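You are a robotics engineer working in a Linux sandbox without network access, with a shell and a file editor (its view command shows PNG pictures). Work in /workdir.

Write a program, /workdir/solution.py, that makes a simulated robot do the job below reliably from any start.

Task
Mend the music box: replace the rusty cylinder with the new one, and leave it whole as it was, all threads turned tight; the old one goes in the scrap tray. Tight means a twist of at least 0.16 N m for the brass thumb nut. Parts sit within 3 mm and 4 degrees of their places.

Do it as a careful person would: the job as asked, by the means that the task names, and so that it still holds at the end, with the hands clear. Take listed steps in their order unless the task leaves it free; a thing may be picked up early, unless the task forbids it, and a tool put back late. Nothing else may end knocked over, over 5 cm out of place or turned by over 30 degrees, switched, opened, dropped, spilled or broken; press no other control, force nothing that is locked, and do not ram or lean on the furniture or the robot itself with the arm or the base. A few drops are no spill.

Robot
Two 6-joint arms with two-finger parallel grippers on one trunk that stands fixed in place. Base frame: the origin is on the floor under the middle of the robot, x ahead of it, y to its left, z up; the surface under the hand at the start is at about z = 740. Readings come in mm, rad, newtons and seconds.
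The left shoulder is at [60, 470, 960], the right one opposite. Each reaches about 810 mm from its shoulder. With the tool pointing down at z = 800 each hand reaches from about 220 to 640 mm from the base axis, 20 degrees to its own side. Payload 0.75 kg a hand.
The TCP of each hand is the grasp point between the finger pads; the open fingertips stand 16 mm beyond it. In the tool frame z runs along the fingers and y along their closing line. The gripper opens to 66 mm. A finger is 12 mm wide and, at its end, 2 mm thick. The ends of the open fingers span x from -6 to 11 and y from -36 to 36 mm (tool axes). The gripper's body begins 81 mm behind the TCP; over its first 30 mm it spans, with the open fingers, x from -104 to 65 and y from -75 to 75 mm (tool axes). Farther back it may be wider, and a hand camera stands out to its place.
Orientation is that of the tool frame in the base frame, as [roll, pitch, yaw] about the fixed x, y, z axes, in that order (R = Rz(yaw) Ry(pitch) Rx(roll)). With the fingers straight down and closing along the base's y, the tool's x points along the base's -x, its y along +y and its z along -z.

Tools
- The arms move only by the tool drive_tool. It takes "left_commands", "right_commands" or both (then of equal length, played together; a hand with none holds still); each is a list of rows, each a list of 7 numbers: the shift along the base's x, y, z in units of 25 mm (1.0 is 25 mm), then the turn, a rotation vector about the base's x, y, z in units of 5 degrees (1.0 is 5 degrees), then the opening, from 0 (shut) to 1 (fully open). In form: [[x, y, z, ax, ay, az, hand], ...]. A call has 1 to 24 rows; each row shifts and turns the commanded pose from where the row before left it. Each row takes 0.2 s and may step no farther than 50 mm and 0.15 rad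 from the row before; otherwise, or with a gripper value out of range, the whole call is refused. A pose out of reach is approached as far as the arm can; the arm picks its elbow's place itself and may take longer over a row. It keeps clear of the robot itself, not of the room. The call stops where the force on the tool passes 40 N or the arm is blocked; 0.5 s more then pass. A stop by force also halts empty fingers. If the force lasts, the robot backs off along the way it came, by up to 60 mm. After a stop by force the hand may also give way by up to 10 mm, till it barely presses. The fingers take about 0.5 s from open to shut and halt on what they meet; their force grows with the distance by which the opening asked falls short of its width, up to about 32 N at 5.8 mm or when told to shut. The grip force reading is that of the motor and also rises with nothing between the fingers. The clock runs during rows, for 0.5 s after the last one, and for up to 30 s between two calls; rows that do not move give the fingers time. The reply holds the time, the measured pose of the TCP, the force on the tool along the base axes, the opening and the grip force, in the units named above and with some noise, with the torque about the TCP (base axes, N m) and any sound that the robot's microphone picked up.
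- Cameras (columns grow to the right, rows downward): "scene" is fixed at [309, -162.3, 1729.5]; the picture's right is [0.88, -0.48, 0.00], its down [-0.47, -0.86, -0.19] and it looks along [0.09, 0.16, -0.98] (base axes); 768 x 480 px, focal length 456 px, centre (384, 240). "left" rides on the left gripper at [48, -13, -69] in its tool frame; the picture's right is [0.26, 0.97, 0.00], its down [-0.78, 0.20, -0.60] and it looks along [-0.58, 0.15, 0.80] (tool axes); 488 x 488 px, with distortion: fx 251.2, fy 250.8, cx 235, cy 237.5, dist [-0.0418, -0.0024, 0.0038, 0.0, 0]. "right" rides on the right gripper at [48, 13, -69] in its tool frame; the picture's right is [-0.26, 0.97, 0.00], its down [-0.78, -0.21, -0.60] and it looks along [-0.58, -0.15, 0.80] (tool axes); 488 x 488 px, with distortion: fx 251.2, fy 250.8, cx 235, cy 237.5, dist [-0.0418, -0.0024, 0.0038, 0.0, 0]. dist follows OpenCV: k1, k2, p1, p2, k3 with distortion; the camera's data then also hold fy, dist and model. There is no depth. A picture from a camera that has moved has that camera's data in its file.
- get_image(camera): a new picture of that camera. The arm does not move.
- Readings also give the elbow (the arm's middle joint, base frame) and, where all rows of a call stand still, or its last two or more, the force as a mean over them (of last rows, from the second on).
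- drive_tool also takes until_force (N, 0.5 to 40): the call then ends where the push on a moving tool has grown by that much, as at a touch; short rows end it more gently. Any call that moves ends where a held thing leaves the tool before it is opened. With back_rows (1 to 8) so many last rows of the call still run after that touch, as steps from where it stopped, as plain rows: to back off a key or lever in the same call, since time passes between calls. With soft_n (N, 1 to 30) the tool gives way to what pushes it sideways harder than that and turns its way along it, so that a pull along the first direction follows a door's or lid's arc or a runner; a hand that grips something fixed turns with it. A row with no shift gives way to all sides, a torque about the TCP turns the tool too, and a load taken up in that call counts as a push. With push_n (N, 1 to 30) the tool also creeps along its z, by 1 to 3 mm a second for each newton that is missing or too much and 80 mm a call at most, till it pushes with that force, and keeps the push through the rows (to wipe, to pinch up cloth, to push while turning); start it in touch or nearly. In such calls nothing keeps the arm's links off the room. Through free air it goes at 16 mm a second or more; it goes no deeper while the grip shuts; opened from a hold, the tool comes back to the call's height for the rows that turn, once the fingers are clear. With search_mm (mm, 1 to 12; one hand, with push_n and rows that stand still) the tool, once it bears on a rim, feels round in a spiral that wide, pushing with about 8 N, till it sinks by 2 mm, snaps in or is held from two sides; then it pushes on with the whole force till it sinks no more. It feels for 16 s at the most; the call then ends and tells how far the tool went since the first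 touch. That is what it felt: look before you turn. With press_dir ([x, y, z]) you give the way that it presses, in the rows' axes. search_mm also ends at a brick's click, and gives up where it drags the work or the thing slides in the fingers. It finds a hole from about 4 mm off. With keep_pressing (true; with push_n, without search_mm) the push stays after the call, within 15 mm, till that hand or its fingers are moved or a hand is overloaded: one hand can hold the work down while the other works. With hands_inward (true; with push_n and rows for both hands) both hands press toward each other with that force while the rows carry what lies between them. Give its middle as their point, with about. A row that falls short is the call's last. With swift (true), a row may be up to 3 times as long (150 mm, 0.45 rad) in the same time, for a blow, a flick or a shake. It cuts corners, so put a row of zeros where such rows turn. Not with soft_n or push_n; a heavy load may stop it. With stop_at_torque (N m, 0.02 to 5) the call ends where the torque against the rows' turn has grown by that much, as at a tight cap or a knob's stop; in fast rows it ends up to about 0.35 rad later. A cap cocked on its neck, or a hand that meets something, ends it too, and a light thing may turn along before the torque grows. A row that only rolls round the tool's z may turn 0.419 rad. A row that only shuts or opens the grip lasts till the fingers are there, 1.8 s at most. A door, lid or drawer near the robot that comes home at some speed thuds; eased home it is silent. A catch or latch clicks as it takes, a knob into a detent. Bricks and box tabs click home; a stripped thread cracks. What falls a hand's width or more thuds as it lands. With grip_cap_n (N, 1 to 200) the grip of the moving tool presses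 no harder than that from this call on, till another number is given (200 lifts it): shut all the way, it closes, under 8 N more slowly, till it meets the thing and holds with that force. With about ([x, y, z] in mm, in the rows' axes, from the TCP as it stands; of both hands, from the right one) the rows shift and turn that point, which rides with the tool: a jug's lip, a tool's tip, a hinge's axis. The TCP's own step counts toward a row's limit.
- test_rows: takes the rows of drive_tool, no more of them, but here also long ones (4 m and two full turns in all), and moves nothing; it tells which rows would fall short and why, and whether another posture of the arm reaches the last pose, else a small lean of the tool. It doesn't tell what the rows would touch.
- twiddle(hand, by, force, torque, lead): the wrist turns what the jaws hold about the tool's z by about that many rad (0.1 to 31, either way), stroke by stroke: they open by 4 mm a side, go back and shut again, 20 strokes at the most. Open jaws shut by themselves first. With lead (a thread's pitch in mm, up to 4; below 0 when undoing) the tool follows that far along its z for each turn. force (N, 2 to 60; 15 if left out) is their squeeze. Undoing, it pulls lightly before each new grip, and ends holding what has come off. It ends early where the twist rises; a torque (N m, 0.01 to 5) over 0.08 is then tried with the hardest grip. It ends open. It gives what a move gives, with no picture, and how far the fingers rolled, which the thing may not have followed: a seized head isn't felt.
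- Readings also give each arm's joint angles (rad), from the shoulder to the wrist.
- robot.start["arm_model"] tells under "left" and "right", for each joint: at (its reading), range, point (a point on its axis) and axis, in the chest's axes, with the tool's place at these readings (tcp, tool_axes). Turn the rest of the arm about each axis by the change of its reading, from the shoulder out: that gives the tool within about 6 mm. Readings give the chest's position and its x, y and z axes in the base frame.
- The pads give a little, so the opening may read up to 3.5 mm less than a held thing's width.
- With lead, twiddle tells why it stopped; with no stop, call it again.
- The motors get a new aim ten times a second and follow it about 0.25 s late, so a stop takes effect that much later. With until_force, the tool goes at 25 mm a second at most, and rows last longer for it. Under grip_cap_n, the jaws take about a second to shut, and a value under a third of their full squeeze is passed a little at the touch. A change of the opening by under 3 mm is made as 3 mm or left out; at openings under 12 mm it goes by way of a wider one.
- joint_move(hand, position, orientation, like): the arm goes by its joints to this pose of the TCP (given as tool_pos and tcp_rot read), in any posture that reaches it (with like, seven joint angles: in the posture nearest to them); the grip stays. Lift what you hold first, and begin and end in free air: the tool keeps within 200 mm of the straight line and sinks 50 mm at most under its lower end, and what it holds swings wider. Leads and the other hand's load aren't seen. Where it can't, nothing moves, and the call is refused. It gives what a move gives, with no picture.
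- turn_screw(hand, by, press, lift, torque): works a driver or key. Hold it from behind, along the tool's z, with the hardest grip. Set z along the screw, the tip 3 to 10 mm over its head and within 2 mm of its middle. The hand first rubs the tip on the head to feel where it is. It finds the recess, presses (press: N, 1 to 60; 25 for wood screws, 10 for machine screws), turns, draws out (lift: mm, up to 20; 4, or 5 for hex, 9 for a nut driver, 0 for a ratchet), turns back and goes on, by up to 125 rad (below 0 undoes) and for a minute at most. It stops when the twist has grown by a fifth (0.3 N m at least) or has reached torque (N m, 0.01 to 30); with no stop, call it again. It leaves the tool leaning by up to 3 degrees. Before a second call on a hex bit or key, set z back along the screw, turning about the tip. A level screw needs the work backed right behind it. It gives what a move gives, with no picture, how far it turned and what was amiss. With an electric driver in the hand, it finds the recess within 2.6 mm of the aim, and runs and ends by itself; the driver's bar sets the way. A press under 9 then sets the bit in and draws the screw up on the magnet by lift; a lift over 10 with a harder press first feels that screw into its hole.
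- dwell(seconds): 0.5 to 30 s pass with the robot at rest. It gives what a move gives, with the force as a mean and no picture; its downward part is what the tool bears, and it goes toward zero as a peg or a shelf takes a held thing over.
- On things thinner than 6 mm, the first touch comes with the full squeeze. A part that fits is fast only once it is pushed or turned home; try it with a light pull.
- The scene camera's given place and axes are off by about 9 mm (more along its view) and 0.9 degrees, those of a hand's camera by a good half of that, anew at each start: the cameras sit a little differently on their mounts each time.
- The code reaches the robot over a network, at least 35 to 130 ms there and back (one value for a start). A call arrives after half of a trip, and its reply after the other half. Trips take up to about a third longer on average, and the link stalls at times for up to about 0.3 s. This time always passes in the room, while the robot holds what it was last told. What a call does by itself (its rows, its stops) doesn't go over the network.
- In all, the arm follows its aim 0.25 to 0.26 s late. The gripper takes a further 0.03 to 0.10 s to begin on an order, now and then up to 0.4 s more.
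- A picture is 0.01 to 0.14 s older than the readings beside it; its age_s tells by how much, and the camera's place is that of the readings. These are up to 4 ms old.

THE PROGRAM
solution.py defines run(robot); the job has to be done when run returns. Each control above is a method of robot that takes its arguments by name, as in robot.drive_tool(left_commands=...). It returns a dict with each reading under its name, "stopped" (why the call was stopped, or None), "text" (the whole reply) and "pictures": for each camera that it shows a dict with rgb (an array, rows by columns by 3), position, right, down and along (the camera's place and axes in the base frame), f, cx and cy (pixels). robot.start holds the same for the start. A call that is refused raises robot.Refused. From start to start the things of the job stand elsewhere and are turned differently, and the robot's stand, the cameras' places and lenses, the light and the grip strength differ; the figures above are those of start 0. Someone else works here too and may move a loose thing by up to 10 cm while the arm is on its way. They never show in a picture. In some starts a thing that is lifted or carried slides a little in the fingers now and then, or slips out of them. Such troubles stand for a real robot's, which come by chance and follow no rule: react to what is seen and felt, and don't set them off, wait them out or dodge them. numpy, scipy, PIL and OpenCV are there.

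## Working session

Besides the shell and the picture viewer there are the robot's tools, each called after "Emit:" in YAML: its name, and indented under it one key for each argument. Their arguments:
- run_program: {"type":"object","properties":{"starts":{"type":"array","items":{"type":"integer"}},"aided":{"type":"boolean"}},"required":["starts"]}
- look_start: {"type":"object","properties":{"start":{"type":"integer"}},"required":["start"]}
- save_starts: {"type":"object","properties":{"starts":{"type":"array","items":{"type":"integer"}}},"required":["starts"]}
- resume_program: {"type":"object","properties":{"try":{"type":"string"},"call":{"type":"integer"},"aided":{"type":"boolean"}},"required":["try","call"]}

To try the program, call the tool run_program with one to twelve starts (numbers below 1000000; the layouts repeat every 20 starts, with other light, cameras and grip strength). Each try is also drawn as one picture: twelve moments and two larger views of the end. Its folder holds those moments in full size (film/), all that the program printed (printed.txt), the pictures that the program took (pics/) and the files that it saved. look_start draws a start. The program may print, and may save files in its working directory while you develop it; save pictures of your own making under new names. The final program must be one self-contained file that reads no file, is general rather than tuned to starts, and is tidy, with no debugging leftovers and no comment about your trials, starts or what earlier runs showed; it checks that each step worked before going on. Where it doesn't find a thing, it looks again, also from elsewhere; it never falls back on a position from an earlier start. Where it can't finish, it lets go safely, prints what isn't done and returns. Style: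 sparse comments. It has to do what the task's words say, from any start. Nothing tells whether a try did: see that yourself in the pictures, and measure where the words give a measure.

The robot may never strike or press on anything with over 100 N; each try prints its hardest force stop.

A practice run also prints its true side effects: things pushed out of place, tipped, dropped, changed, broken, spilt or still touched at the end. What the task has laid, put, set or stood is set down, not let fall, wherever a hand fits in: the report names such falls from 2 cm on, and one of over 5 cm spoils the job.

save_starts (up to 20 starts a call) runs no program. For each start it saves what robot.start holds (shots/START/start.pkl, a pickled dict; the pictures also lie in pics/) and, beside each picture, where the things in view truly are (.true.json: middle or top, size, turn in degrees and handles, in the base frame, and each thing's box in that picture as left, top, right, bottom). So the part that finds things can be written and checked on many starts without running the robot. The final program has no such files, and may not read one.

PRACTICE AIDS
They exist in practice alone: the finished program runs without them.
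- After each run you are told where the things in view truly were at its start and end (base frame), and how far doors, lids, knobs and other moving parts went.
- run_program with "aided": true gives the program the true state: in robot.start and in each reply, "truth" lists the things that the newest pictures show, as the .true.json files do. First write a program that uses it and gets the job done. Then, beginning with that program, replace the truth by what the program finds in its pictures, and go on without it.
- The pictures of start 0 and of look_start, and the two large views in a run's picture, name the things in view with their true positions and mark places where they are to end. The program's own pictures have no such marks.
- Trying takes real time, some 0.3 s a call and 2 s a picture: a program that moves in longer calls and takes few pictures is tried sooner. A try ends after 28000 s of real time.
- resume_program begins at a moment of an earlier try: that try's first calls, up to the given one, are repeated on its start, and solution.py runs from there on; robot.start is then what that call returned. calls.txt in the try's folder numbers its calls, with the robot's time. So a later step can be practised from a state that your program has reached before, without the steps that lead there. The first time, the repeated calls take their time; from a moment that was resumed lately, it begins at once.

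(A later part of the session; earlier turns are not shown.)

```bash
cd /workdir && cat src/a_base.py src/b_arm.py
```

```text
import collections
import contextlib
import functools
import itertools

import cv2
import numpy as np
from scipy.spatial import ConvexHull, cKDTree
from scipy.spatial.transform import Rotation

TABLE_Z, MAT_Z = 740.0, 746.0
MAT_CENTRE = np.array([0.0, 10.0, MAT_Z])
MAT_HALF = np.array([180.0, 430.0])
MAT_COLOUR = np.array([0.88, 1.0, 1.3])
PITCH = 20.0
FULL_OPEN = 66.0
JOINTS = [0, 1, 3, 4, 5, 6]
UP = np.array([0.0, 0.0, 1.0])
FINGER = [(-2, 0, 16), (9, 0, 16), (-2, 3, 16), (9, 3, 16), (-10, 0, -20), (11, 0, -5), (12.5, 10, -5),
          (-12, 4, -50), (18, 3, -50), (18, 32, -45), (-12, 32, -45)]
KNUCKLE = list(itertools.product((-12, 19), (4, 60), (-33, -57))) + [(25, 4, -45), (25, 60, -45)]


class Failed(Exception):
    """A step could not be done."""


def rot(v):
    return cv2.Rodrigues(np.asarray(v, float))[0]


def rotvec(R):
    return Rotation.from_matrix(R).as_rotvec()


def unit(v):
    v = np.asarray(v, float)
    return v / np.maximum(np.linalg.norm(v, axis=-1, keepdims=True), 1e-12)


def wrap(a, period=2 * np.pi):
    return (a + period / 2) % period - period / 2


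def nearest_rotation(M):
    u, _, vt = np.linalg.svd(np.asarray(M, float))
    return u @ vt


class Pose:
    def __init__(self, p=(0, 0, 0), R=None):
        self.p = np.array(p, float)
        self.R = np.eye(3) if R is None else np.array(R, float)

    def __mul__(self, other):
        return Pose(self(other.p), self.R @ other.R)

    def __call__(self, points):
        return np.asarray(points, float) @ self.R.T + self.p

    def inv(self):
        return Pose(-self.p @ self.R, self.R.T)

    def moved(self, d):
        """Shifted by d[:3] and turned about its origin by d[3:], in the outer axes."""
        return Pose(self.p + d[:3], rot(d[3:]) @ self.R if len(d) > 3 else self.R)

    def raised(self, dz):
        return Pose(self.p + dz * UP, self.R)

    def minus(self, other):
        return np.r_[self.p - other.p, rotvec(self.R @ other.R.T)]

    @property
    def yaw(self):
        return np.arctan2(-self.R[0, 1], self.R[1, 1])

    @property
    def tilt(self):
        return np.arccos(np.clip(self.R[2, 2], -1, 1))


def flat(x, y, z, yaw=0.0):
    return Pose((x, y, z), rot(yaw * UP))


def hand_down(p, heading, lean=0.0):
    """Tool pose with the camera looking along heading; lean swings the fingers that way."""
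    return Pose(p, rot(heading * UP) @ rot([0, -lean, 0]) @ np.diag([-1.0, 1.0, -1.0]))


def off_mat(points):
    """How far points lie outside the board's border; below zero on the board."""
    return (np.abs(np.asarray(points)[..., :2] - MAT_CENTRE[:2]) - MAT_HALF).max(-1)


def ground(point):
    return TABLE_Z if off_mat(point) > 0 else MAT_Z


def finger_corners(opening):
    return [(np.array(part, float) + [0, opening / 2, 0]) * [1, side, 1]
            for side in (1, -1) for part in (FINGER, KNUCKLE)]


def white_balance(picture):
    """Gains that undo a camera's colour cast, going by the bluest stretch of the picture: the board."""
    c = cv2.GaussianBlur(np.asarray(picture['rgb'], np.float32), (0, 0), 2).reshape(-1, 3) + 1
    c = c[c.max(1) > 0.35 * c.mean()]
    blueness = np.log(c[:, 2] / c[:, 0])
    board = np.median(c[blueness > np.percentile(blueness, 96) - 0.12], axis=0)
    return np.clip(MAT_COLOUR * board[1] / board, 0.7, 1.4)


class View:
    """A picture with its lens and the camera's pose."""

    def __init__(self, picture, gains):
        self.rgb = np.minimum(gains * picture['rgb'], 255).astype(np.float32)
        self.f = np.array([picture['f'], picture.get('fy', picture['f'])], float)
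        self.c = np.array([picture['cx'], picture['cy']], float)
        self.dist = np.array(picture.get('dist', np.zeros(5)), float)
        axes = np.array([picture['right'], picture['down'], picture['along']], float).T
        self.given = self.pose = Pose(picture['position'], nearest_rotation(axes))
        self.smooth = cv2.GaussianBlur(self.rgb, (0, 0), 0.8)
        self.light = cv2.GaussianBlur(self.smooth.mean(2), (0, 0), 6) + 20
        self.free = np.ones(self.rgb.shape[:2], bool)
        self.tool, self.opening = None, FULL_OPEN

    def mask_fingers(self):
        mask = np.zeros(self.free.shape, np.uint8)
        for corners in finger_corners(self.opening):
            uv = self.project(self.tool((corners[:, None] + corners).reshape(-1, 3) / 2))
            cv2.fillConvexPoly(mask, cv2.convexHull(uv.astype(np.int32)), 1)
        self.free = cv2.dilate(mask, np.ones((7, 7), np.uint8)) == 0

    def project(self, points):
        q = (np.asarray(points, float) - self.pose.p) @ self.pose.R
        xy = q[..., :2] / np.maximum(q[..., 2:], 1e-3)
        x, y = xy[..., 0], xy[..., 1]
        r2 = np.minimum(x * x + y * y, 4.0)
        k1, k2, p1, p2, k3 = self.dist
        g = 1 + r2 * (k1 + r2 * (k2 + r2 * k3))
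        u = x * g + 2 * p1 * x * y + p2 * (r2 + 2 * x * x)
        v = y * g + p1 * (r2 + 2 * y * y) + 2 * p2 * x * y
        return np.clip(np.stack([u, v], -1) * self.f + self.c, -1e4, 1e4)

    def rays(self, uv):
        """Rays through pixels, in the camera's axes."""
        uv = np.asarray(uv, float)
        K = np.array([[self.f[0], 0, self.c[0]], [0, self.f[1], self.c[1]], [0, 0, 1]])
        n = cv2.undistortPointsIter(uv.reshape(-1, 1, 2), K, self.dist, None, None, (3, 20, 1e-8))
        return np.concatenate([n.reshape(uv.shape), np.ones(uv.shape[:-1] + (1,))], -1)

    def on_level(self, uv, z):
        d = self.rays(uv) @ self.pose.R.T
        return self.pose.p + d * ((z - self.pose.p[2]) / np.minimum(d[..., 2], -1e-3))[..., None]

    def contains(self, uv, margin=3):
        return np.all((uv >= margin) & (uv < np.array(self.free.shape[::-1]) - margin), axis=-1)

    def sees(self, uv):
        h, w = self.free.shape
        return self.contains(uv) & self.free[np.clip(uv[..., 1], 0, h - 1).astype(int),
                                             np.clip(uv[..., 0], 0, w - 1).astype(int)]

    def sample(self, uv, image=None):
        image = self.smooth if image is None else image
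        m = uv.reshape(-1, uv.shape[-2], 2).astype(np.float32)
        out = cv2.remap(image, m[..., 0], m[..., 1], cv2.INTER_LINEAR, borderMode=cv2.BORDER_REPLICATE)
        return out.reshape(uv.shape[:-1] + image.shape[2:])


def is_blue(c):
    r, g, b = c[..., 0], c[..., 1], c[..., 2]
    return (b > 1.2 * r + 2) & (b > 1.12 * g) & (g > 0.98 * r) & (b > 25)


def grid_points(view):
    """Points on the mat's printed lines: rays and normals of the planes through the lines."""
    g = cv2.GaussianBlur(np.log(view.rgb[..., :2].mean(2) + 12), (0, 0), 1.3)
    gx, gy = cv2.Sobel(g, -1, 1, 0) / 8, cv2.Sobel(g, -1, 0, 1) / 8
    xx, yy, xy = cv2.Sobel(g, -1, 2, 0) / 4, cv2.Sobel(g, -1, 0, 2) / 4, cv2.Sobel(g, -1, 1, 1) / 4
    root = np.hypot((xx - yy) / 2, xy)
    across, along = root - (xx + yy) / 2, np.abs((xx + yy) / 2 + root)
    angle = 0.5 * np.arctan2(-2 * xy, yy - xx)
    nx, ny = np.cos(angle), np.sin(angle)
    t = (gx * nx + gy * ny) / np.maximum(across, 1e-9)
    blue = is_blue(cv2.GaussianBlur(view.rgb, (0, 0), 1.5)) & view.free
    blue = cv2.erode(blue.astype(np.uint8), np.ones((5, 5), np.uint8), borderValue=0) > 0
    if blue.sum() < 500:
        return np.zeros((0, 3)), np.zeros((0, 3))
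    ok = blue & (across > 3 * np.median(along[blue])) & (along < 0.6 * across)
    ok &= (np.abs(t * nx) <= 0.55) & (np.abs(t * ny) <= 0.55)
    field = np.dstack([np.cos(2 * angle), np.sin(2 * angle), np.ones_like(g)]) * (ok * across)[..., None]
    field = cv2.GaussianBlur(field, (0, 0), 2.5)
    ok &= np.hypot(field[..., 0], field[..., 1]) > 0.75 * field[..., 2]
    _, labels, stats, _ = cv2.connectedComponentsWithStats(ok.astype(np.uint8))
    v, u = np.nonzero(ok & (stats[labels, 4] >= 5))
    if len(u) < 10:
        return np.zeros((0, 3)), np.zeros((0, 3))
    a = 0.5 * np.arctan2(field[v, u, 1], field[v, u, 0])
    uv = np.c_[u + (t * nx)[v, u], v + (t * ny)[v, u]]
    rays = view.rays(uv)
    return rays, unit(np.cross(rays, view.rays(uv + np.c_[-np.sin(a), np.cos(a)])))


def search_grid(rays, normals, guess):
    """Coarse camera pose from the lines' directions and spacing, nearest to the guess."""
    R = guess.R
    keep = unit(rays @ R.T)[:, 2] < -0.35
    rays, normals = rays[keep], normals[keep]
    rows = np.arange(len(rays))
    for scale in (0.2, 0.15, 0.1, 0.07, 0.05, 0.04, 0.04, 0.04):
        N = normals @ R.T
        k = (np.abs(N[:, 1]) < np.abs(N[:, 0])).astype(int)
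        e, J = N[rows, k], np.cross(N, np.eye(3)[k])
        w = 1 / (1 + (e / scale) ** 2) ** 2
        R = rot(-np.linalg.solve(J.T @ (J * w[:, None]) + np.eye(3), J.T @ (w * e))) @ R
    D = unit(rays @ R.T)
    slope, w = D[rows, 1 - k] / -D[:, 2], D[:, 2] ** 4 * (np.abs(e) < 0.12)
    heights = guess.p[2] - MAT_Z + np.arange(-35, 35, 0.5)
    Z = np.array([np.exp(2j * np.pi * heights[:, None] * slope[k != j] / PITCH) @ w[k != j] for j in (0, 1)])
    i = np.abs(Z).sum(0).argmax()
    xy = guess.p[:2] + wrap(-np.angle(Z[:, i]) * PITCH / (2 * np.pi) - guess.p[:2], PITCH)
    return Pose((*xy, heights[i] + MAT_Z), R)


def fit_grid(rays, normals, pose, prior, prior_info, focal):
    """Refines a camera pose on the grid; gives it with its information and the inliers."""
    N = normals @ pose.R.T
    keep = (unit(rays @ pose.R.T)[:, 2] < -0.3) & (np.abs(N[:, :2]).min(1) < 0.15)
    rays, k = rays[keep], (np.abs(N[keep, 1]) > np.abs(N[keep, 0])).astype(int)
    if len(rays) < 60:
        return pose, np.zeros((6, 6)), 0, 0.0
    rows = np.arange(len(rays))
    for scale in (6, 4, 3, 2, 1.5, 1, 0.7, 0.5, 0.5, 0.5):
        D, h = rays @ pose.R.T, pose.p[2] - MAT_Z
        line = np.round((pose.p[k] - h * D[rows, k] / D[:, 2]) / PITCH) * PITCH
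        N = np.zeros((len(rays), 3))
        N[rows, k], N[:, 2] = h, line - pose.p[k]
        gain = focal / np.linalg.norm((N @ pose.R)[:, :2], axis=1)
        e = (N * D).sum(1) * gain
        J = np.c_[np.zeros((len(rays), 2)), D[rows, k], np.cross(D, N)]
        J[rows, k] = -D[:, 2]
        J *= gain[:, None]
        spacing = -PITCH * D[:, 2] * gain
        w = 0.25 * (spacing > 6) / (1 + (e / np.clip(spacing / 6, 0.3, scale)) ** 2) ** 2
        info, pull = J.T @ (J * w[:, None]), J.T @ (w * e)
        pose = pose.moved(-np.linalg.solve(info + prior_info, pull + prior_info @ pose.minus(prior)))
    inliers = np.abs(e) < 0.8
    return pose.moved(-np.linalg.solve(info + 0.02 * prior_info, pull)), info, inliers.sum(), inliers.mean()


def mat_offset(view):
    """Whole grid steps by which to shift a view so that the board's border fits, and how much of it shows."""
    steps = PITCH * np.array(list(itertools.product(range(-10, 11), range(-18, 19), [0])))
    counts = np.zeros((2, len(steps)))
    for axis, side in itertools.product((0, 1), (-1, 1)):
        out, half = side * np.eye(3)[axis], MAT_HALF[1 - axis]
        border = (MAT_CENTRE + out * MAT_HALF[axis]
                  + np.arange(15 - half, half - 10, 10)[:, None] * np.eye(3)[1 - axis]) - steps[:, None]
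        uv = [view.project(border + gap * out) for gap in (-6, 7)]
        inner, outer = [view.sample(a) + 1 for a in uv]
        redder = outer[..., 0] / outer[..., 2] > np.maximum(1.6 * inner[..., 0] / inner[..., 2], 1.05)
        steep = unit(border - view.pose.p)[..., 2] < -0.45
        counts[axis] += (view.sees(uv[0]) & view.sees(uv[1]) & steep & is_blue(inner) & redder).sum(1)
    best = np.sqrt(counts).sum(0).argmax()
    return steps[best], 10 * counts[:, best].min()
CAMERA_MOUNT = {
    'left': Pose((47.5, -12.8, -70.0), nearest_rotation(
        [[0.255, -0.776, -0.577], [0.967, 0.205, 0.152], [0.0, -0.596, 0.803]])),
    'right': Pose((47.5, 12.8, -69.2), nearest_rotation(
        [[-0.256, -0.776, -0.576], [0.967, -0.205, -0.154], [0.001, -0.596, 0.803]])),
}
# Errors of an arm: joint zeros, foot, camera mount, sag, and a remainder that depends on the posture.
ERROR_SD = np.r_[0.015, 0.01, 0.01, 0.06, 0.03, 0.04, 8, 8, 4, 0.004, 0.006, 0.02,
                 5, 5, 5, 0.007, 0.007, 0.007, 0.005, 0.005, 0.5, 0.5, 0.4, 0.0015, 0.0015, 0.001]
FRICTION_BAND = np.array([3.2, 12.0, 9.0, 2.0, 3.5, 3.0]) * 1e-3
DROOP = np.array([0, -14.0, -8.0, 0, 0, 0]) * 1e-3
LEAST_STEP = np.array([1.0, 3.0, 3.0, 1.5, 1.5, 1.5]) * 1e-3
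# Outlines of an open finger's end: the tip's edge, the pad's front edge, the back.
FINGER_FAR = [((0, 0, 15.25), (7.5, 0, 15.25)), ((-2.45, 0, 13), (-9.7, 0, -20)), ((8.4, 2.5, 13), (12.1, 10, -5))]
FINGER_NEAR = [((0, 0, 14.45), (7.5, 0, 14.1)), ((-1.6, 0, 13), (-4.15, 0, -20)), ((8.6, 2.5, 13), (12.35, 10, -5))]


class Arm:
    def __init__(self, cell, name):
        self.cell, self.name = cell, name
        start = cell.reading
        model = start['arm_model'][name]
        chest = Pose(start['chest position'], nearest_rotation(np.array(start['chest axes']).T))
        self.zero = np.array(model['at'])[JOINTS]
        self.limits = np.array(model['range'])[JOINTS]
        self.points = chest(np.array(model['point'])[JOINTS])
        self.axes = unit(np.array(model['axis'])[JOINTS]) @ chest.R.T
        self.home = chest * Pose(model['tcp'], nearest_rotation(np.array(model['tool_axes']).T))
        self.errors, self.cov = np.zeros(26), np.diag(ERROR_SD ** 2)
        self.q = self.zero.copy()
        self.bias = np.zeros(6)
        self.read()
        self.q_seen, self.slack = self.q.copy(), np.zeros(6)
        self.grip = 1.0
        self.axis, self.axis_samples = -UP, 0
        self.gains = white_balance(start['pictures'][name])
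        self.view = View(start['pictures'][name], self.gains)

    def get(self, what):
        return self.cell.reading[f'{self.name}_{what}']

    @property
    def opening(self):
        return float(self.get('opening'))

    @property
    def force(self):
        return self.cell.base.R @ self.get('force')

    def read(self):
        self.read_pose = Pose(self.get('tool_pos'), Rotation.from_euler('xyz', self.get('tcp_rot')).as_matrix())
        self.q = self.solve(self.read_pose.moved(self.bias), np.array(self.get('joint angles'))[JOINTS], self.chain)

    def chain(self, q):
        """Nominal tool pose in the base frame, and its Jacobian."""
        link, axes, points = Pose(), [], []
        for axis, point, angle in zip(self.axes, self.points, q - self.zero):
            axes.append(link.R @ axis)
            points.append(link(point))
            R = rot(axis * angle)
            link = link * Pose(point - R @ point, R)
        tool, axes = link * self.home, np.array(axes)
        return tool, np.vstack([np.cross(axes, tool.p - np.array(points)).T, axes.T])

    def true_chain(self, q, errors=None):
        """True tool pose in the mat's frame, and its Jacobian."""
        x = self.errors if errors is None else errors
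        lever = self.chain(q)[1][2] / 400
        tool, J = self.chain(q + x[:6] + np.r_[0, x[18:20] * lever[1:3], 0, 0, 0])
        foot = Pose(self.points[1])
        frame = self.cell.base * foot.moved(x[6:12]) * foot.inv()
< truncated lines 341-364 >
...t[:2] - self.foot)[::-1])

    def solve(self, pose, q, chain):
        q = q.copy()
        for _ in range(40):
            tool, J = chain(q)
            e = pose.minus(tool)
            if np.abs(e * [1, 1, 1, 200, 200, 200]).max() < 0.005:
                break
            W = np.array([1, 1, 1, 200, 200, 200])[:, None] * J
            step = np.linalg.solve(W.T @ W + 20 * np.eye(6), W.T @ (e * [1, 1, 1, 200, 200, 200]))
            q += step / max(1.0, np.abs(step).max() / 0.4)
            q[2] = max(q[2], 0.1)
        return q

    def joints_for(self, pose):
        """Joint readings that bring the true tool to this pose, or None if out of reach."""
        if self.stretch(pose) > 600:
            return None
        turn = (-1 if self.name == 'left' else 1) * wrap(self.bearing(pose.p) - self.cell.base.yaw)
        seed = np.array([turn, 0.5, 1.5, 0.0, 1.1, turn])
        tool, J = self.true_chain(seed)
        seed[5] += wrap(pose.yaw - tool.yaw) * np.sign(J[5, 5])
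        q = self.solve(pose, seed, self.true_chain)
        q[5] = wrap(q[5])
        miss = pose.minus(self.true_chain(q)[0])
        inside = np.all(q > self.limits[:, 0] + 0.06) and np.all(q < self.limits[:, 1] - 0.06)
        return q if inside and q[2] > 0.4 and np.linalg.norm(miss[:3]) < 0.5 else None

    def call(self, method, **arguments):
        self.cell.reading = getattr(self.cell.robot, method)(**arguments)
        self.read()
        return self.cell.reading

    def drive(self, rows, **options):
        rows = [[float(v) for v in row] + [float(self.grip)] for row in rows]
        reply = self.call('drive_tool', **{f'{self.name}_commands': rows}, **options)
        for row in rows:
            self.axis = rot(np.radians(5) * np.array(row[3:6])) @ self.axis
        if reply['stopped']:
            self.slack, self.axis_samples = np.zeros(6), 0
        return reply['stopped']

    def refine_axis(self):
        """The commanded tool's axis follows from the rows played, and from the joints as a mean over free moves."""
        off = self.chain(self.aim)[0].R[:, 2] - self.axis
        self.axis_samples = min(self.axis_samples + 1, 7) if np.linalg.norm(off) < 0.035 else 1
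        self.axis = unit(self.axis + off / self.axis_samples)

    def rest(self, rows=2, **options):
        return self.drive(np.zeros((rows, 6)), **options)

    def follow(self, path, loaded=False, **options):
        """Plays commanded poses (base frame); tells why it stopped, if it did."""
        before, aim = self.q.copy(), self.chain(self.aim)[0]
        path = split_steps(aim, path)
        for i in range(0, len(path), 24):
            part, last = path[i:i + 24], self.q.copy()
            rows = [b.minus(a) / np.r_[[25.0] * 3, [np.radians(5)] * 3] for a, b in zip([aim] + part, part)]
            stopped = self.drive(rows, **options)
            if stopped:
                return stopped
            aim = part[-1]
        lag = self.solve(aim, self.q, self.chain) - self.q - DROOP
        moved = self.q - (last if len(path) % 24 > 3 else before)
        self.slack = lag if loaded else np.where(np.abs(moved) > 2 * LEAST_STEP, FRICTION_BAND * np.sign(moved),
                                                 np.clip(lag, -FRICTION_BAND, FRICTION_BAND))
        if not loaded and len(path) > 2:
            self.refine_axis()
        return None

    def nudge(self, d):
        """Shifts and turns the command by d, on top of whatever it leads the tool by."""
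        aim, step = self.aim, self.solve(self.pose.moved(d), self.q, self.true_chain) - self.q
        n = int(np.linalg.norm(d[:3]) / 6) + 1
        return self.follow([self.chain(aim + step * (i + 1) / n)[0] for i in range(n)], loaded=True)

    def relax(self):
        """Takes the command back to where the tool is, so that it presses on nothing."""
        self.follow([self.chain(self.q + DROOP)[0]], loaded=True)

    def steer(self, goal, step=25.0, turn=0.13, **options):
        """Goes straight to these joint readings, leading each joint by its friction."""
        change = goal - self.q
        lead = DROOP + FRICTION_BAND * np.sign(change) * (np.abs(change) > LEAST_STEP / 2)
        a, b = self.chain(self.q)[0], self.chain(goal)[0]
        sweep = np.linalg.norm(b.minus(a)[3:]) if abs(change[5]) < 2 else np.abs(change[[0, 4, 5]]).sum()
        n = int(np.ceil(max(np.linalg.norm(b.p - a.p) / step, sweep / turn, 1)))
        pace = np.r_[0.4, np.ones(n - 1), 0.5, 0.15] if n > 2 else np.ones(n)
        path = []
        for t in np.cumsum(pace) / pace.sum():
            between = self.q + t * change
            q = self.solve(Pose(a.p + t * (b.p - a.p), self.chain(between)[0].R), between, self.chain)
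            path.append(self.chain(q + lead)[0])
        return self.follow(path, **options)

    def move(self, pose, **options):
        goal = self.joints_for(pose)
        if goal is None:
            raise Failed(f'the {self.name} hand cannot reach {np.round(pose.p)}')
        return self.steer(goal, **options)

    def roll(self, angle, step=0.4, **options):
        """Turns the tool about its own axis, counterclockwise as seen from behind it."""
        n = int(np.ceil(abs(angle) / step))
        row = np.r_[0, 0, 0, -self.axis * angle / n / np.radians(5)]
        for i in range(0, n, 24):
            stopped = self.drive([row] * min(n - i, 24), **options)
            if stopped:
                return stopped
        self.slack[5] = FRICTION_BAND[5] * np.sign(angle)
        return None

    def set_grip(self, width, **options):
        self.grip = float(np.clip(width / FULL_OPEN, 0, 1))
        self.rest(1, **options)

    def absorb(self, H, residual, noise):
        gain = self.cov @ H.T @ np.linalg.inv(H @ self.cov @ H.T + noise)
        self.errors += gain @ residual
        self.cov -= gain @ H @ self.cov
        self.cov = (self.cov + self.cov.T) / 2

    def camera(self, q, errors=None):
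        return self.true_chain(q, errors)[0] * self.mount(errors)

    def camera_slopes(self, q):
        pose = self.camera(q)
        return np.array([self.camera(q, self.errors + 1e-3 * s).minus(pose) for s in np.diag(ERROR_SD)]).T / (
            1e-3 * ERROR_SD)

    def snap(self):
        view = View(self.cell.robot.get_image(camera=self.name)['pictures'][self.name], self.gains)
        tool = view.given * CAMERA_MOUNT[self.name].inv()
        view.q = self.solve(tool, self.q, self.chain)
        view.tool, view.opening = tool * CAMERA_MOUNT[self.name] * self.mount().inv(), self.opening
        view.mask_fingers()
        self.bias += 0.3 * (tool.minus(self.read_pose) - self.bias)
        self.q = view.q.copy()
        return view

    def forget(self, q):
        """Lets the part of the errors that depends on the posture fade, as the arm has moved."""
        keep = np.exp(-np.linalg.norm(q - self.q_seen) / 0.6 - 0.03)
        fade = np.r_[np.ones(20), np.full(6, keep)]
        self.errors *= fade
        self.cov = self.cov * np.outer(fade, fade) + np.diag((1 - fade ** 2) * ERROR_SD ** 2)
        self.cov[[6, 7, 11], [6, 7, 11]] += np.array([0.05, 0.05, 1e-4]) ** 2
        self.q_seen = q

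    def learn(self, view, measured, info):
        noise = np.linalg.inv(info + 1e-9 * np.eye(6)) + np.diag([0.1, 0.1, 0.1, 4e-4, 4e-4, 4e-4]) ** 2
        errors, cov = self.errors.copy(), self.cov.copy()
        for _ in range(2):
            H = self.camera_slopes(view.q)
            residual = measured.minus(self.camera(view.q)) + H @ (self.errors - errors)
            self.errors, self.cov = errors.copy(), cov.copy()
            self.absorb(H, residual, noise)

    def look(self, view=None):
        """Takes a picture, finds the camera's true pose on the mat's grid, and learns from it."""
        view = view or self.snap()
        self.forget(view.q)
        guess, H = self.camera(view.q), self.camera_slopes(view.q)
        spread = H @ self.cov @ H.T + np.diag([1.5, 1.5, 1.5, 0.005, 0.005, 0.005]) ** 2
        rays, normals = grid_points(view)
        fit = (guess, None, 0, 0.0)
        if len(rays) > 100:
            fit = fit_grid(rays, normals, guess, guess, np.linalg.inv(spread), view.f[0])
            if fit[3] < 0.8 and len(rays) > 500:
                coarse = search_grid(rays, normals, guess)
                other = fit_grid(rays, normals, coarse, guess, np.linalg.inv(spread) / 25, view.f[0])
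                fit = max(fit, other, key=lambda item: item[2])
        measured, info, count, share = fit
        if count > 100 and share > 0.7:
            jump = measured.minus(guess)
            if jump @ np.linalg.solve(H @ self.cov @ H.T + np.linalg.inv(info + 1e-9 * np.eye(6)), jump) > 40:
                self.cov[20:, 20:] += np.diag(jump ** 2)
            self.learn(view, measured, info)
        view.tool = self.true_chain(view.q)[0]
        view.pose = view.tool * self.mount()
        self.view = view
        return view

    def calibrate_mount(self, view, image, least):
        """Finds where the camera sits on the hand from the outlines of the open fingers."""
        grey = np.log(image.mean(2) + 25)
        points, owners = [], []
        for side in (1, -1):
            lines = FINGER_NEAR if (side < 0) == (self.name == 'left') else FINGER_FAR
            for (a, b), n in zip(lines, (8, 24, 20)):
                points.append((np.linspace(a, b, n) + [0, self.opening / 2, 0]) * [1, side, 1])
                owners.append([3, side * (self.opening / 2 + 2), 4])

        def outline(shift):
            view.pose = self.mount().moved(shift)
            uv = [view.project(p) for p in points]
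            normals = [unit((a[-1] - a[0])[::-1] * [-1, 1]) for a in uv]
            normals = [n * np.sign(n @ (a.mean(0) - view.project(o))) for n, a, o in zip(normals, uv, owners)]
            return np.vstack(uv), np.vstack([np.tile(n, (len(a), 1)) for n, a in zip(normals, uv)])

        world_pose = view.pose
        normals, shift = outline(np.zeros(3))[1][::3], np.zeros(3)
        for size, blur in ((2.0, 5), (0.5, 2)):
            shifts = shift + size * np.array(list(itertools.product(range(-11, 12), repeat=3)))
            uv = view.project(np.vstack(points)[::3] - shifts[:, None])
            contrast = view.sample(uv + blur * normals, grey) - view.sample(uv - blur * normals, grey)
            shift = shifts[np.clip(contrast, -0.3, 0.3).mean(1).argmax()]
        shift, prior = np.r_[shift, 0, 0, 0], np.diag([0, 0, 0, 1, 1, 1] / ERROR_SD[12:18] ** 2) + 0.01 * np.eye(6)
        for reach in (5, 4, 3, 2, 2):
            uv, normals = outline(shift)
            J = np.stack([((outline(shift + d * 1e-3)[0] - uv) * normals).sum(1) * 1e3 for d in np.eye(6)], -1)
            steps = np.arange(-reach, reach + 0.01, 0.25)
            profile = view.sample(uv[:, None] + steps[:, None] * normals[:, None], image).mean(2)
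            slope = cv2.GaussianBlur(np.gradient(profile, axis=1), (9, 1), 2)
            e = steps[slope.argmax(1)]
            w = (slope.max(1) > 1) / (1 + (e / (0.3 * reach)) ** 2) ** 2
            info = J.T @ (J * w[:, None])
            shift = shift + np.linalg.solve(info + prior, J.T @ (w * e) - prior @ shift)
        view.pose = world_pose
        good = (np.abs(e) < 0.8) & (slope.max(1) > 1)
        if good.mean() < least or min(good[:52].mean(), good[52:].mean()) < 0.4:
            return False
        noise = np.linalg.inv(info / 4 + 1e-3 * prior) + np.diag([0.3, 0.25, 0.4, 0, 0, 0]) ** 2
        self.absorb(np.eye(26)[12:18], shift, noise)
        return True


def split_steps(start, path):
    out = []
    for pose in path:
        d = pose.minus(start)
        n = int(np.ceil(max(np.linalg.norm(d[:3]) / 48, np.linalg.norm(d[3:]) / 0.145, 1)))
        out += [start.moved(d * (i + 1) / n) for i in range(n)]
        start = pose
    return out


class Cell:
    """The robot with its two arms, located on the mat. The mat's grid is the world frame."""

    def __init__(self, robot):
        self.robot, self.reading = robot, robot.start
        self.base = Pose((-400, -40, 0))
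        self.arms = self.left, self.right = Arm(self, 'left'), Arm(self, 'right')

    def locate(self):
        """Looks at the board with each hand to place the robot on it, and calibrates the hand cameras."""
        views = []
        for arm, side in ((self.left, 1), (self.right, -1)):
            brightest, placed = arm.view.smooth, []
            for n, (x, y, z) in enumerate(((280, 340, 1030), (300, 230, 1040), (260, 400, 1060), (330, 170, 1000),
                                           (330, 300, 980))):
                arm.move(self.base * hand_down((x, side * y + 40, z), 0, -0.2))
                arm.rest()
                view = arm.snap()
                brightest = np.maximum(brightest, view.smooth)
                placed += [view] if self.place(arm, view) else []
                if n and placed and arm.calibrate_mount(view, brightest, 0.9 - 0.1 * n):
                    break
            else:
                raise Failed(f'the {arm.name} hand does not find the craft board')
            if arm is self.left:
                self.base = self.base.moved(np.r_[(placed[0].pose.p - arm.camera(placed[0].q).p)[:2], 0])
            for view in placed:
                arm.forget(view.q)
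                arm.learn(view, view.pose, view.info)
                view.tool = view.pose * arm.mount().inv()
                view.mask_fingers()
            views += placed
        return views

    def place(self, arm, view):
        """Finds a camera's pose from the board's grid and border alone."""
        rays, normals = grid_points(view)
        if len(rays) < 500:
            return False
        guess = arm.camera(view.q)
        view.pose, view.info, _, share = fit_grid(
            rays, normals, search_grid(rays, normals, guess), guess, np.eye(6) * 1e-3, view.f[0])
        shift, border = mat_offset(view)
        view.pose = view.pose.moved(shift)
        return share > 0.8 and border > 50 and (arm is self.left or np.abs(view.pose.p - guess.p).max() < 70)

    def follow_board(self, arm, view, moved):
        """Finds how much of a hand's move the board has shared. Gives the robot's shift in the board's frame."""
        guess = arm.camera(view.q)
        rays, normals = grid_points(view)
        loose = np.diag(1 / np.array([8, 8, 1.5, 0.005, 0.005, 0.03]) ** 2)
        trail = -moved * np.linspace(0, 1, int(np.linalg.norm(moved) / 4) + 2)[:, None]
        fits = [fit_grid(rays, normals, guess.moved(d), guess.moved(d), loose, view.f[0]) for d in trail[::2]]
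        jumps = [fit[0].minus(guess) for fit in fits if fit[2] > 200 and fit[3] > 0.8]
        jump = min(jumps, key=lambda d: np.linalg.norm(d[:3] - trail, axis=1).min() + np.linalg.norm(d) / 10,
                   default=np.zeros(6))
        if np.linalg.norm(jump[:2]) < 1.5 and abs(jump[5]) < 0.006:
            return Pose()
        shift = guess.moved(jump * (1, 1, 0, 0, 0, 1)) * guess.inv()
        self.base = shift * self.base
        return shift
```

```bash
cd /workdir && cat src/f_job.py
```

```text
NUT_GRIP = (0, 0, 29.5)
NUT_GRIPS = [Grip(cost, hand_down(NUT_GRIP, heading), 24.8, opening)
             for cost, opening in ((0, 36), (3, 30)) for heading in np.arange(12) * np.pi / 6]
MOST_LEAN = 0.72
STROKE = 5.3
LIFT = 11.5
TWIST_WANTED, TWIST_ENOUGH = 0.22, 0.185


def cylinder_grips(shifts=(0, -10, 10, -20, 20)):
    return [Grip(cost + abs(x) / 10, hand_down((2 + x, 0, 11), heading), 25.4, opening)
            for cost, opening in ((0, 38), (3, 31)) for x in shifts for heading in (0, np.pi)]


def bridge_grips(leans=(0,), skews=(0,)):
    return [Grip(5 * abs(lean) + 60 * abs(skew),
                 backed(hand_down((0, 0, 19.5), heading, lean) * Pose(R=rot([skew, 0, 0])), 9.0), 11.4, 30)
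            for heading, lean, skew in itertools.product((0, np.pi), leans, skews)]


def fallen_bridge_grips(pose):
    """Grips round the beam from the side that is up, also shifted or leaning to keep clear of other things."""
    quarter, grips = np.round(np.arctan2(*pose.R[2, 1:]) * 2 / np.pi), []
    width = 8.2 if quarter % 2 else 11.4
    for x, lean, skew, depth, (cost, room), heading in itertools.product(
            (0, -12, 12, -24, 24), (0, -0.2, 0.2, -0.4, 0.4), (0, -0.22, 0.22), (9, 12, 14), ((0, 18), (3, 9)),
            (0, np.pi)):
        beam = Pose((x, 0, 19.4), rot([-quarter * np.pi / 2, 0, 0])) * hand_down((0, 0, 0), heading, lean)
        tool = backed(beam * Pose(R=rot([skew, 0, 0])), depth)
        cost += abs(x) / 2.5 + 5 * abs(lean) + 25 * abs(skew) + depth - 9
        grips.append(Grip(cost, tool, width, width + room, backed(beam, depth).inv() * tool))
    return grips


def fallen_nut_grips(tilt):
    """Grips across the head or stem of a nut tipped about its y axis. Leaning ones let the hand turn it farther."""
    grips = []
    for (cost, height, width, opening), lean, depth, heading in itertools.product(
            ((0, 21.4, 24.8, 36), (3, 21.4, 24.8, 30), (2, 7.0, 14.3, 23)),
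            (MOST_LEAN, 0.6, 0.4, 0.2, 0, -0.35, -0.65), (8, 12), (0, np.pi)):
        if height > 16 or tilt - lean > 1.55:
            cost += 30 * (max(tilt - lean, MOST_LEAN) - max(tilt - MOST_LEAN, MOST_LEAN)) + abs(lean) + (depth - 8) / 2
            tool = Pose(height * UP, rot([0, lean - tilt, 0])) * hand_down(depth * UP, heading) * Pose((-2.5, 0, 0))
            grips.append(Grip(cost, tool, width, opening))
    return grips


class Job(Bench):
    def __init__(self, robot):
        super().__init__(robot)
        self.arm, self.helper = self.cell.arms
        self.course, self.way = [], []

    def steps(self):
        first, second = self.nuts
        return [('find the music box, the new cylinder and the tray', self.survey),
                ('take the cover off', self.take_cover_off),
                ('draw the case within reach', lambda: self.slide_case(self.course)),
                ('undo the first thumb nut', lambda: self.unscrew(first)),
                ('undo the second thumb nut', lambda: self.unscrew(second)),
                ('take the bridge off', self.take_bridge_off),
                ('put the rusty cylinder in the scrap tray', self.scrap_old),
                ('fit the new cylinder', self.fit_new),
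                ('fit the bridge', self.fit_bridge),
                ('tighten the first thumb nut', lambda: self.screw_on(first)),
                ('tighten the second thumb nut', lambda: self.screw_on(second)),
                ('slide the case back', lambda: self.slide_case(self.course[::-1])),
                ('put the cover on', self.fit_cover),
                ('take the hands away', lambda: self.retire(self.busy))]

    def attempt(self, step):
        """Does a step. After a mishap it frees the hands, finds what has fallen and starts the step over."""
        for tries_left in range(5, -1, -1):
            try:
                self.free_hands()
                for part in self.parts:
                    if part.lost:
                        below = part.pose(part.middle) * (1, 1, 0) + MAT_Z * UP
                        self.find(self.handiest(below), part, below, 130)
                return step()
            except Exception as mishap:
                if not tries_left:
                    raise Failed(str(mishap)) from mishap
                print(f'Starting the step over: {mishap}')

    def free_hands(self):
        for arm in self.cell.arms:
            self.feel(arm)
            if self.held(arm):
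                self.park(self.held(arm), arm.pose.p)
            elif arm.grip < 1:
                self.back_off(arm, max(arm.opening + 12 * (arm.grip == 0), 30))

    def give_up(self):
        """Puts down what is held, at the worst straight below the hand, and takes the hands away."""
        for again in range(3):
                for arm in filter(self.held, self.cell.arms if again else ()):
                    self.creep(arm, arm.pose.raised(TABLE_Z - arm.pose.p[2]))
                    self.held(arm).set(self.held(arm).pose)
                self.free_hands()
                return self.busy and self.retire(self.busy)

    def survey(self):
        self.overviews = self.overviews or self.cell.locate()
        self.find(self.helper, self.tray, np.array([0, -230, MAT_Z]), 220)
        self.find(self.helper, self.new, np.array([-40, -230, MAT_Z]), 220, [self.helper.view])
        views = self.find(self.arm, self.cover, np.array([20, 100, MAT_Z + 100]), 200)
        under = self.cover.pose * COVER_SEAT.inv()
        fits = [self.fit(self.case, views, flat(*under.p[:2], MAT_Z, under.yaw + turn), self.case.spread(1.5))
                for turn in (0, np.pi)]
        self.case.set(max(fits, key=lambda f: f.share).pose)
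        for part in (self.cover, self.bridge, self.old, *self.nuts):
            part.set(self.case.pose * part.seat, self.case)
        self.plan()

    def plan(self):
        """Chooses a course that brings the case within reach. Drawn straight across its length, it would tip."""
        home, things = self.case.pose, self.things(*self.group(self.case), self.cover)
        tools = [seat * hand_down(NUT_GRIP, 0) for seat in NUT_SEATS] + [CYLINDER_SEAT * cylinder_grips()[0].tool]
        room = min(12, clearance([(CASE, home)], things) - 0.5)
        inward = unit(np.r_[self.arm.foot - home.p[:2], 0])

        def strain(shift):
            stretch = max(self.arm.stretch(home.moved(shift) * tool) for tool in tools)
            return (max(stretch - 550, 0) / 4) ** 2 + 8 * max(stretch - 582, 0) ** 2

        def toil(legs):
            askew = np.maximum(np.abs(unit(legs) @ home.R[:, 1]) - 0.72, 0) + np.maximum(0.72 - unit(legs) @ inward, 0)
            return np.linalg.norm(legs, axis=-1) * 0.5 + (40 + 1000 * askew) * legs.any(-1)

        def passing(a, b):
            return [home.moved(shift) for shift in np.linspace(b, a, int(np.linalg.norm(b - a) / 12) + 2)]

        def clear(a, b):
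            return all(off_mat(pose(CASE.skin)).max() < 0 and clearance([(CASE, pose)], things, 20) > room
                       for pose in passing(a, b))

        ends = np.array(list(itertools.product(range(-200, 57, 8), range(-40, 265, 8), [0])))
        corners = [0 * UP] + [corner for corner in np.array(list(itertools.product(
            range(0, 49, 12), range(48, 145, 24), [0]))) if unit(corner) @ inward > 0.4 and clear(0 * UP, corner)]
        costs = np.array([toil(corner) + toil(ends - corner) for corner in corners]) + [strain(end) for end in ends]
        for i, j in zip(*np.unravel_index(np.argsort(costs, axis=None), costs.shape)):
            corner, end = corners[i], ends[j]
            if np.all(corner == end) or clear(corner, end):
                self.course = [home, home.moved(corner), home.moved(end)]
                self.way = [(CASE, pose) for pose in (passing(corner, end) + passing(0 * UP, corner))[::2] + [home]]
                return

    def fetch(self, arm, part, grips, then=(), rise=25):
        """Picks a part up. If it lies out of this hand's reach, the other one first puts it between them."""
        if part.shape is not CYLINDER:
            self.stand_up(part, grips)
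        elif not part.carrier:
            self.roll_to_suit(self.nearest_arm(part.pose.p), part, grips)
        other = self.helper if arm is self.arm else self.arm
        if self.nearest_arm(part.pose.p) is other and self.best_grip(arm, part, grips, [part.pose])[0] > 8:
            self.pick(other, part, grips, rise=rise)
            holds = [(other, [part.as_held]), (arm, grips[:2])]
            between = (arm.foot + other.foot) / 2 + (200, 0)
            self.put(other, part, self.free_spot(part, between, np.pi / 8 * np.arange(-6, 7), holds))
        self.pick(arm, part, grips, then, rise)

    def roll_to_suit(self, arm, cylinder, grips):
        """A cylinder looks the same however it is rolled: takes it to be rolled as suits the hand."""
        roll = np.arctan2(cylinder.pose.R[2, 1], cylinder.pose.R[2, 2])
        poses = [cylinder.pose * Pose(R=rot([angle - roll, 0, 0])) for angle in (0, -0.3, 0.3, -0.56, 0.56)]
        cylinder.set(min(poses, key=lambda pose: 6 * pose.tilt + self.best_grip(arm, cylinder, grips, [pose])[0]))

    def fallen_grips(self, part):
        if part is self.bridge:
            return fallen_bridge_grips(part.pose)
        tilt = part.pose.tilt
        if 0.3 < tilt < 2.9:
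            part.set(Pose(part.pose.p, rot(np.arctan2(*part.pose.R[1::-1, 2]) * UP) @ rot([0, tilt, 0])))
            spins = [(10 * abs(spin), spin) for spin in (0, -0.3, 0.3, -0.55, 0.55)]
        else:
            spins = [(0, spin) for spin in np.arange(8) * np.pi / 4]
        return [grip._replace(cost=grip.cost + cost, tool=flat(0, 0, 0, spin) * grip.tool)
                for grip in fallen_nut_grips(tilt) for cost, spin in spins]

    def best_arm(self, part, grips):
        """The least cost at which a hand can take a part, and that hand."""
        return min(((self.best_grip(arm, part, grips, [part.pose])[0] + 4 * (arm is self.helper), arm)
                    for arm in self.cell.arms), key=lambda item: item[0])

    def stand_up(self, part, usual_grips):
        """Sets a fallen nut or bridge upright and in the clear, in as many goes as the wrist needs."""
        for goes in range(6):
            upright = part.pose.tilt < (0.1 if part is self.bridge else 0.3)
            if part.carrier or upright and (goes or self.best_arm(part, usual_grips)[0] < 12):
                return
            grips = self.fallen_grips(part)
            self.pick(self.best_arm(part, grips)[1], part, grips)
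            self.park(part, part.pose.p)
        raise Failed(f'the fallen {part.name} does not stand up')

    def knob_grips(self):
        out = self.arm.bearing(self.case.pose.p) - self.case.pose.yaw
        return [Grip(6 * lean + abs(turn), backed(hand_down((0, 0, 87.7), out + turn, lean), 3.3), 20.0, 46)
                for lean in (0, 0.12, 0.24, 0.36, 0.48) for turn in (0, -0.5, 0.5)]

    def park(self, part, near):
        """Puts a held part aside, out of the way of the work to come."""
        arm, keep_free = part.carrier, [(hand_shape(50), self.course[-1] * CYLINDER_SEAT * cylinder_grips()[0].tool)]
        turns, rest, holds = 0.4 * np.arange(-4, 5) if part.period else [0], None, []
        if part is self.cover:
            near, keep_free = np.array([20, MAT_CENTRE[1] + MAT_HALF[1] + 70]), keep_free + self.way
        elif part is self.bridge and part.local.tilt < 2.2:
            roll = np.arctan2(*-part.local.R[2, 1:])
            part.grip = part.grip._replace(opening=part.grip.width + 8)
            turns = np.pi / 6 * np.arange(-5, 7)
            lean, height = (0.62, 9) if abs(roll) > 2.3 else (MOST_LEAN, 0)
            rest = tipped(BRIDGE, roll - np.sign(roll) * lean).raised(height)
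        elif part in self.nuts and part.local.tilt < 2.9:
            part.local = part.local * flat(0, 0, 0, np.arctan2(*part.local.R[2, 1::-1]))
            turns = np.pi / 6 * np.arange(-5, 7)
            rest = tipped(NUT, pitch=max(np.pi - part.local.tilt - MOST_LEAN, 0))
            if rest.tilt > 0.3:
                next_grips = fallen_nut_grips(rest.tilt)[:2]
                holds = [(arm, [grip._replace(tool=grip.tool.moved(25 * rest.R[2])) for grip in next_grips])]
        self.put(arm, part, self.free_spot(part, near, turns, [(arm, [part.as_held])] + holds, keep_free, rest))

    def take_cover_off(self):
        self.pick(self.arm, self.cover, self.knob_grips(), rise=80 if self.cover.carrier else 40)
        self.plan()
        self.park(self.cover, None)

    def slide_case(self, course):
        """Draws the case over the board by its bridge, along what is left of a course."""
        arm, case, goal = self.arm, self.case, course[-1]
        for _ in range(3):
            left = np.linalg.norm(goal.p - case.pose.p)
            stops = [stop for stop in course[1:] if np.linalg.norm(goal.p - stop.p) < left - 18]
            if not stops:
                return
            grips = bridge_grips((0, 0.15, -0.15, 0.3, -0.3, 0.45, -0.45), (0, 0.07, -0.07, 0.14, -0.14))
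            self.reach_for(arm, self.bridge, grips, [stop * BRIDGE_SEAT for stop in stops])
            if self.close(arm, self.bridge):
                level, width = arm.pose.p[2], arm.opening
                for stop in stops:
                    if not self.draw(stop, level, width):
                        break
                arm.relax()
            self.let_go(arm, self.bridge, carrier=case)
            self.track(arm, case)
        if np.linalg.norm(goal.p - case.pose.p) > 30:
            raise Failed('the case does not slide')

    def draw(self, goal, level, width):
        """The hand bears half the weight, so that the board stays put, and leads sideways, where the arm is soft."""
        arm, case, board = self.arm, self.case, Pose()
        way = unit(goal.p - case.pose.p)
        for _ in range(90):
            before, left = arm.pose, goal.p - case.pose.p
            out = unit(np.r_[before.p[:2] - arm.foot, 0])
            axes = np.array([out, np.cross(UP, out), UP]).T
            if left @ out * np.sign(way @ out) < min(1.0, 4 - np.linalg.norm(left) / 2):
                return True
            off = left - left @ way * way
            aim, pull = unit(off + min(left @ way + 8, 35) * way) @ axes, -arm.force @ axes
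            lead = (6.5 * aim + np.clip(0.15 * off @ axes, -2, 2) + LIFT * UP - pull) * (0, 2.2, 0.2)
            lead[2] = min(lead[2], level + 3.5 - before.p[2])
            step = aim * min(np.linalg.norm(left), 8) * (abs(lead[1]) < 7 and lead[2] < 1.2)
            turn = np.clip(0.3 * wrap(goal.yaw - case.pose.yaw), -0.012, 0.012) * step.any()
            stopped = arm.nudge(np.r_[axes @ (step + lead), 0, 0, turn * (abs(arm.get('torque')[2]) < 0.2)])
            moved = (arm.pose.p - before.p) * (1, 1, 0)
            if stopped or abs(arm.opening - width) > 1.3 or np.linalg.norm(board.p) > 14:
                break
            if np.linalg.norm(moved) > 1:
                view = arm.snap()
                shift = self.cell.follow_board(arm, view, moved)
                board = shift * board
                if off_mat(self.cover.pose.p) > 0:
                    self.cover.set(shift * self.cover.pose)
                case.set(shift * case.pose.moved(moved))
                if not self.accept(case, self.fit(case, [arm.look(view)], case.pose, case.spread(4)), 0.3):
                    break
        return False

    def wrist_at(self, point, angle):
        """The upright tool at a point, turned so that the last joint stands at this angle."""
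        tool = hand_down(point, self.arm.bearing(point))
        q = self.arm.joints_for(tool)
        if q is None:
            raise Failed('a thumb nut is out of reach')
        return hand_down(point, self.arm.bearing(point) + angle - q[5])

    def on_stud(self, nut):
        """Whether a nut is on its stud. If so, it goes with the case."""
        off = (self.case.pose * nut.seat).inv() * nut.pose
        if np.linalg.norm(off.p[:2]) > 3 or abs(off.p[2] - 3) > 5.5 or off.tilt > 0.25:
            return False
        nut.set(self.case.pose * nut.seat.raised(off.p[2]), self.case)
        return True

    def reach_for_stud(self, nut, angle):
        tool = nut.pose.inv() * self.wrist_at(nut.pose(NUT_GRIP), angle)
        self.reach_for(self.arm, nut, [NUT_GRIPS[0]._replace(tool=tool)])

    def regrip(self, nut, angle):
        """Lets go of a nut on its stud, winds the wrist back above it and takes it again. Tells how high it stands."""
        arm = self.arm
        arm.set_grip(NUT_GRIPS[0].opening)
        arm.move(arm.pose.raised(19), step=8.0)
        if abs(angle - arm.q[5]) > 0.05:
            arm.roll(angle - arm.q[5])
        self.track(arm, self.case, 1.5)
        fit = self.fit(nut, [arm.view], nut.pose, (0.5, 0.5, 2.0, 0, 0, 0))
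        nut.local = nut.local.raised(0.5 * (fit.pose.p[2] - nut.pose.p[2]))
        tool = self.wrist_at(nut.pose(NUT_GRIP), angle)
        if np.linalg.norm((tool.p - arm.pose.p)[:2]) > 12 or not self.approach(arm, tool):
            arm.move(arm.pose.raised(19), step=8.0)
            self.reach_for_stud(nut, angle)
        if not self.close(arm, nut):
            nut.set(nut.pose)
            nut.lost = True
            raise Failed('the fingers do not close on a thumb nut')
        return nut.local.p[2] - nut.seat.p[2]

    def comes_off(self):
        """Tries the held nut with a light pull."""
        arm, start = self.arm, self.arm.pose
        arm.move(start.raised(1.5))
        for _ in range(8):
            if arm.force[2] < -7.5:
                break
            if arm.pose.p[2] > start.p[2] + 4:
                return True
            arm.nudge(np.r_[1.5 * UP, 0, 0, 0])
        arm.relax()
        return False

    def unscrew(self, nut):
        if self.on_stud(nut):
            self.turn_off(nut)
        else:
            self.fetch(self.arm, nut, NUT_GRIPS)
        self.park(nut, self.case.pose(nut.seat.p) + (0, 140, 0))

    def turn_off(self, nut):
        arm = self.arm
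        self.reach_for_stud(nut, -STROKE / 2)
        for _ in range(14):
            height = self.regrip(nut, -STROKE / 2)
            arm.roll(STROKE)
            nut.local = nut.seat.raised(min(height + STROKE / 2 / np.pi, 6.5))
            grip = arm.pose.inv() * nut.pose
            if height > 4.9 and self.comes_off():
                nut.set(arm.pose * grip, arm)
                return self.lift(arm, 20)
        raise Failed('a thumb nut does not come off')

    def take_bridge_off(self):
        self.fetch(self.arm, self.bridge, bridge_grips(), rise=30)
        self.park(self.bridge, self.case.pose.p + (0, 140, 0))

    def scrap_old(self):
        arm, old = self.helper, self.old
        self.fetch(arm, old, cylinder_grips([0]) if old.carrier else cylinder_grips(), rise=40)
        for _ in range(3):
            self.travel(arm, self.within_reach(arm, self.tray_spot() * old.local.inv(), 70))
            if self.track(arm, self.tray) < 10:
                break
        self.put(arm, old, self.tray_spot())
        self.track(arm, self.tray, view=arm.view)
        if np.any(np.abs((self.tray.pose.inv() * old.pose)([(-58, 0, 0), (58, 0, 0)])) > (94, 54, 26)):
            raise Failed('the rusty cylinder does not lie in the tray')

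    def tray_spot(self):
        tray, old = self.tray.pose, self.old
        beds = [tray * flat(x, y, TRAY_FLOOR, yaw) * LYING * Pose(R=rot([roll, 0, 0]))
                for x, y, yaw, roll in itertools.product((0, -15, 15), (0, -12, 12), (0, np.pi), (0, -0.3, 0.3))]
        return min(beds, key=lambda bed: self.effort(self.helper, old, bed, old.as_held) + 15 * bed.tilt
                   + np.linalg.norm(bed.p[:2] - tray.p[:2]) / 10 + 0.1 * abs(wrap(bed.yaw - old.pose.yaw)))

    def fit_new(self):
        self.fetch(self.arm, self.new, cylinder_grips(), [self.case.pose * CYLINDER_SEAT])
        self.install(self.arm, self.new, 19, 45)

    def fit_bridge(self):
        self.fetch(self.arm, self.bridge, bridge_grips(), [self.case.pose * BRIDGE_SEAT])
        self.install(self.arm, self.bridge, 13, 30)

    def start_nut(self, nut):
        """Sets a nut on its stud and gives it a first turn, till it holds against a light pull."""
        arm = self.arm
        self.fetch(arm, nut, NUT_GRIPS)
        for _ in range(4):
            tool = self.wrist_at((self.case.pose * nut.seat)(NUT_GRIP), STROKE / 2)
            self.seat(arm, nut, 8, 30, 6.5, (tool * nut.local).yaw - self.case.pose.yaw)
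            arm.nudge(np.r_[-1.5 * UP, 0, 0, 0])
            arm.roll(-STROKE, stop_at_torque=0.12)
            self.feel(arm)
            if not self.comes_off():
                return nut.set(self.case.pose * nut.seat.raised(5.7), self.case)
            self.lift(arm, 20)
        raise Failed('a thumb nut does not take on its thread')

    def twist(self):
        readings = [self.arm.get('torque')[2]]
        for _ in range(2):
            self.arm.rest(1)
            readings.append(self.arm.get('torque')[2])
        return np.mean(readings)

    def tighten(self, idle):
        """Turns the held nut on in small steps till it is tight or the pads slip. Tells the twist reached."""
        arm, twists = self.arm, [0.0]
        start = arm.pose
        for _ in range(20):
            arm.roll(-0.05)
            twists.append(self.twist() - idle)
            if np.mean(twists[-2:]) > TWIST_WANTED or np.linalg.norm((arm.pose.p - start.p)[:2]) > 2.0:
                break
        return np.convolve(twists, [0.5, 0.5], 'valid').max()

    def screw_on(self, nut):
        arm, idle, stops, least = self.arm, [0.03], 0, TWIST_WANTED
        if self.on_stud(nut) and nut.local.p[2] < nut.seat.p[2] + 4.5:
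            self.reach_for_stud(nut, STROKE / 2)
        else:
            if nut.carrier:
                self.unscrew(nut)
            self.start_nut(nut)
        for _ in range(18):
            height = self.regrip(nut, STROKE / 2)
            low = height < 2.1
            if stops and low:
                twist = self.tighten(max(np.median(idle), 0.02))
                if twist > least:
                    return self.let_go(arm, nut, carrier=self.case)
                stops, least = (stops, max(least - 0.02, TWIST_ENOUGH)) if twist > 0.06 else (0, least)
                continue
            if stops > 2:
                self.unscrew(nut)
                raise Failed('a thumb nut binds on its thread')
            start = arm.q[5]
            stops = stops + 1 if arm.roll(-STROKE, 0.13 if low else 0.4, stop_at_torque=0.08) else 0
            nut.local = nut.seat.raised(max(height - (start - arm.q[5]) / 2 / np.pi, 0))
            if not (low or stops):
                idle.append(self.twist())
        raise Failed('a thumb nut does not turn tight')

    def fit_cover(self):
        self.pick(self.arm, self.cover, self.knob_grips(), [self.case.pose * COVER_SEAT])
        self.install(self.arm, self.cover, 6.2, 80)


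def run(robot):
    job = Job(robot)
    steps = job.steps()
    for done, (_, step) in enumerate(steps):
        try:
            job.attempt(step)
        except Failed as reason:
            job.give_up()
            print(f'Gave up: {reason}. Not done: {"; ".join(what for what, _ in steps[done:])}.')
            return
    print('The music box is mended and the rusty cylinder is in the scrap tray.')
```

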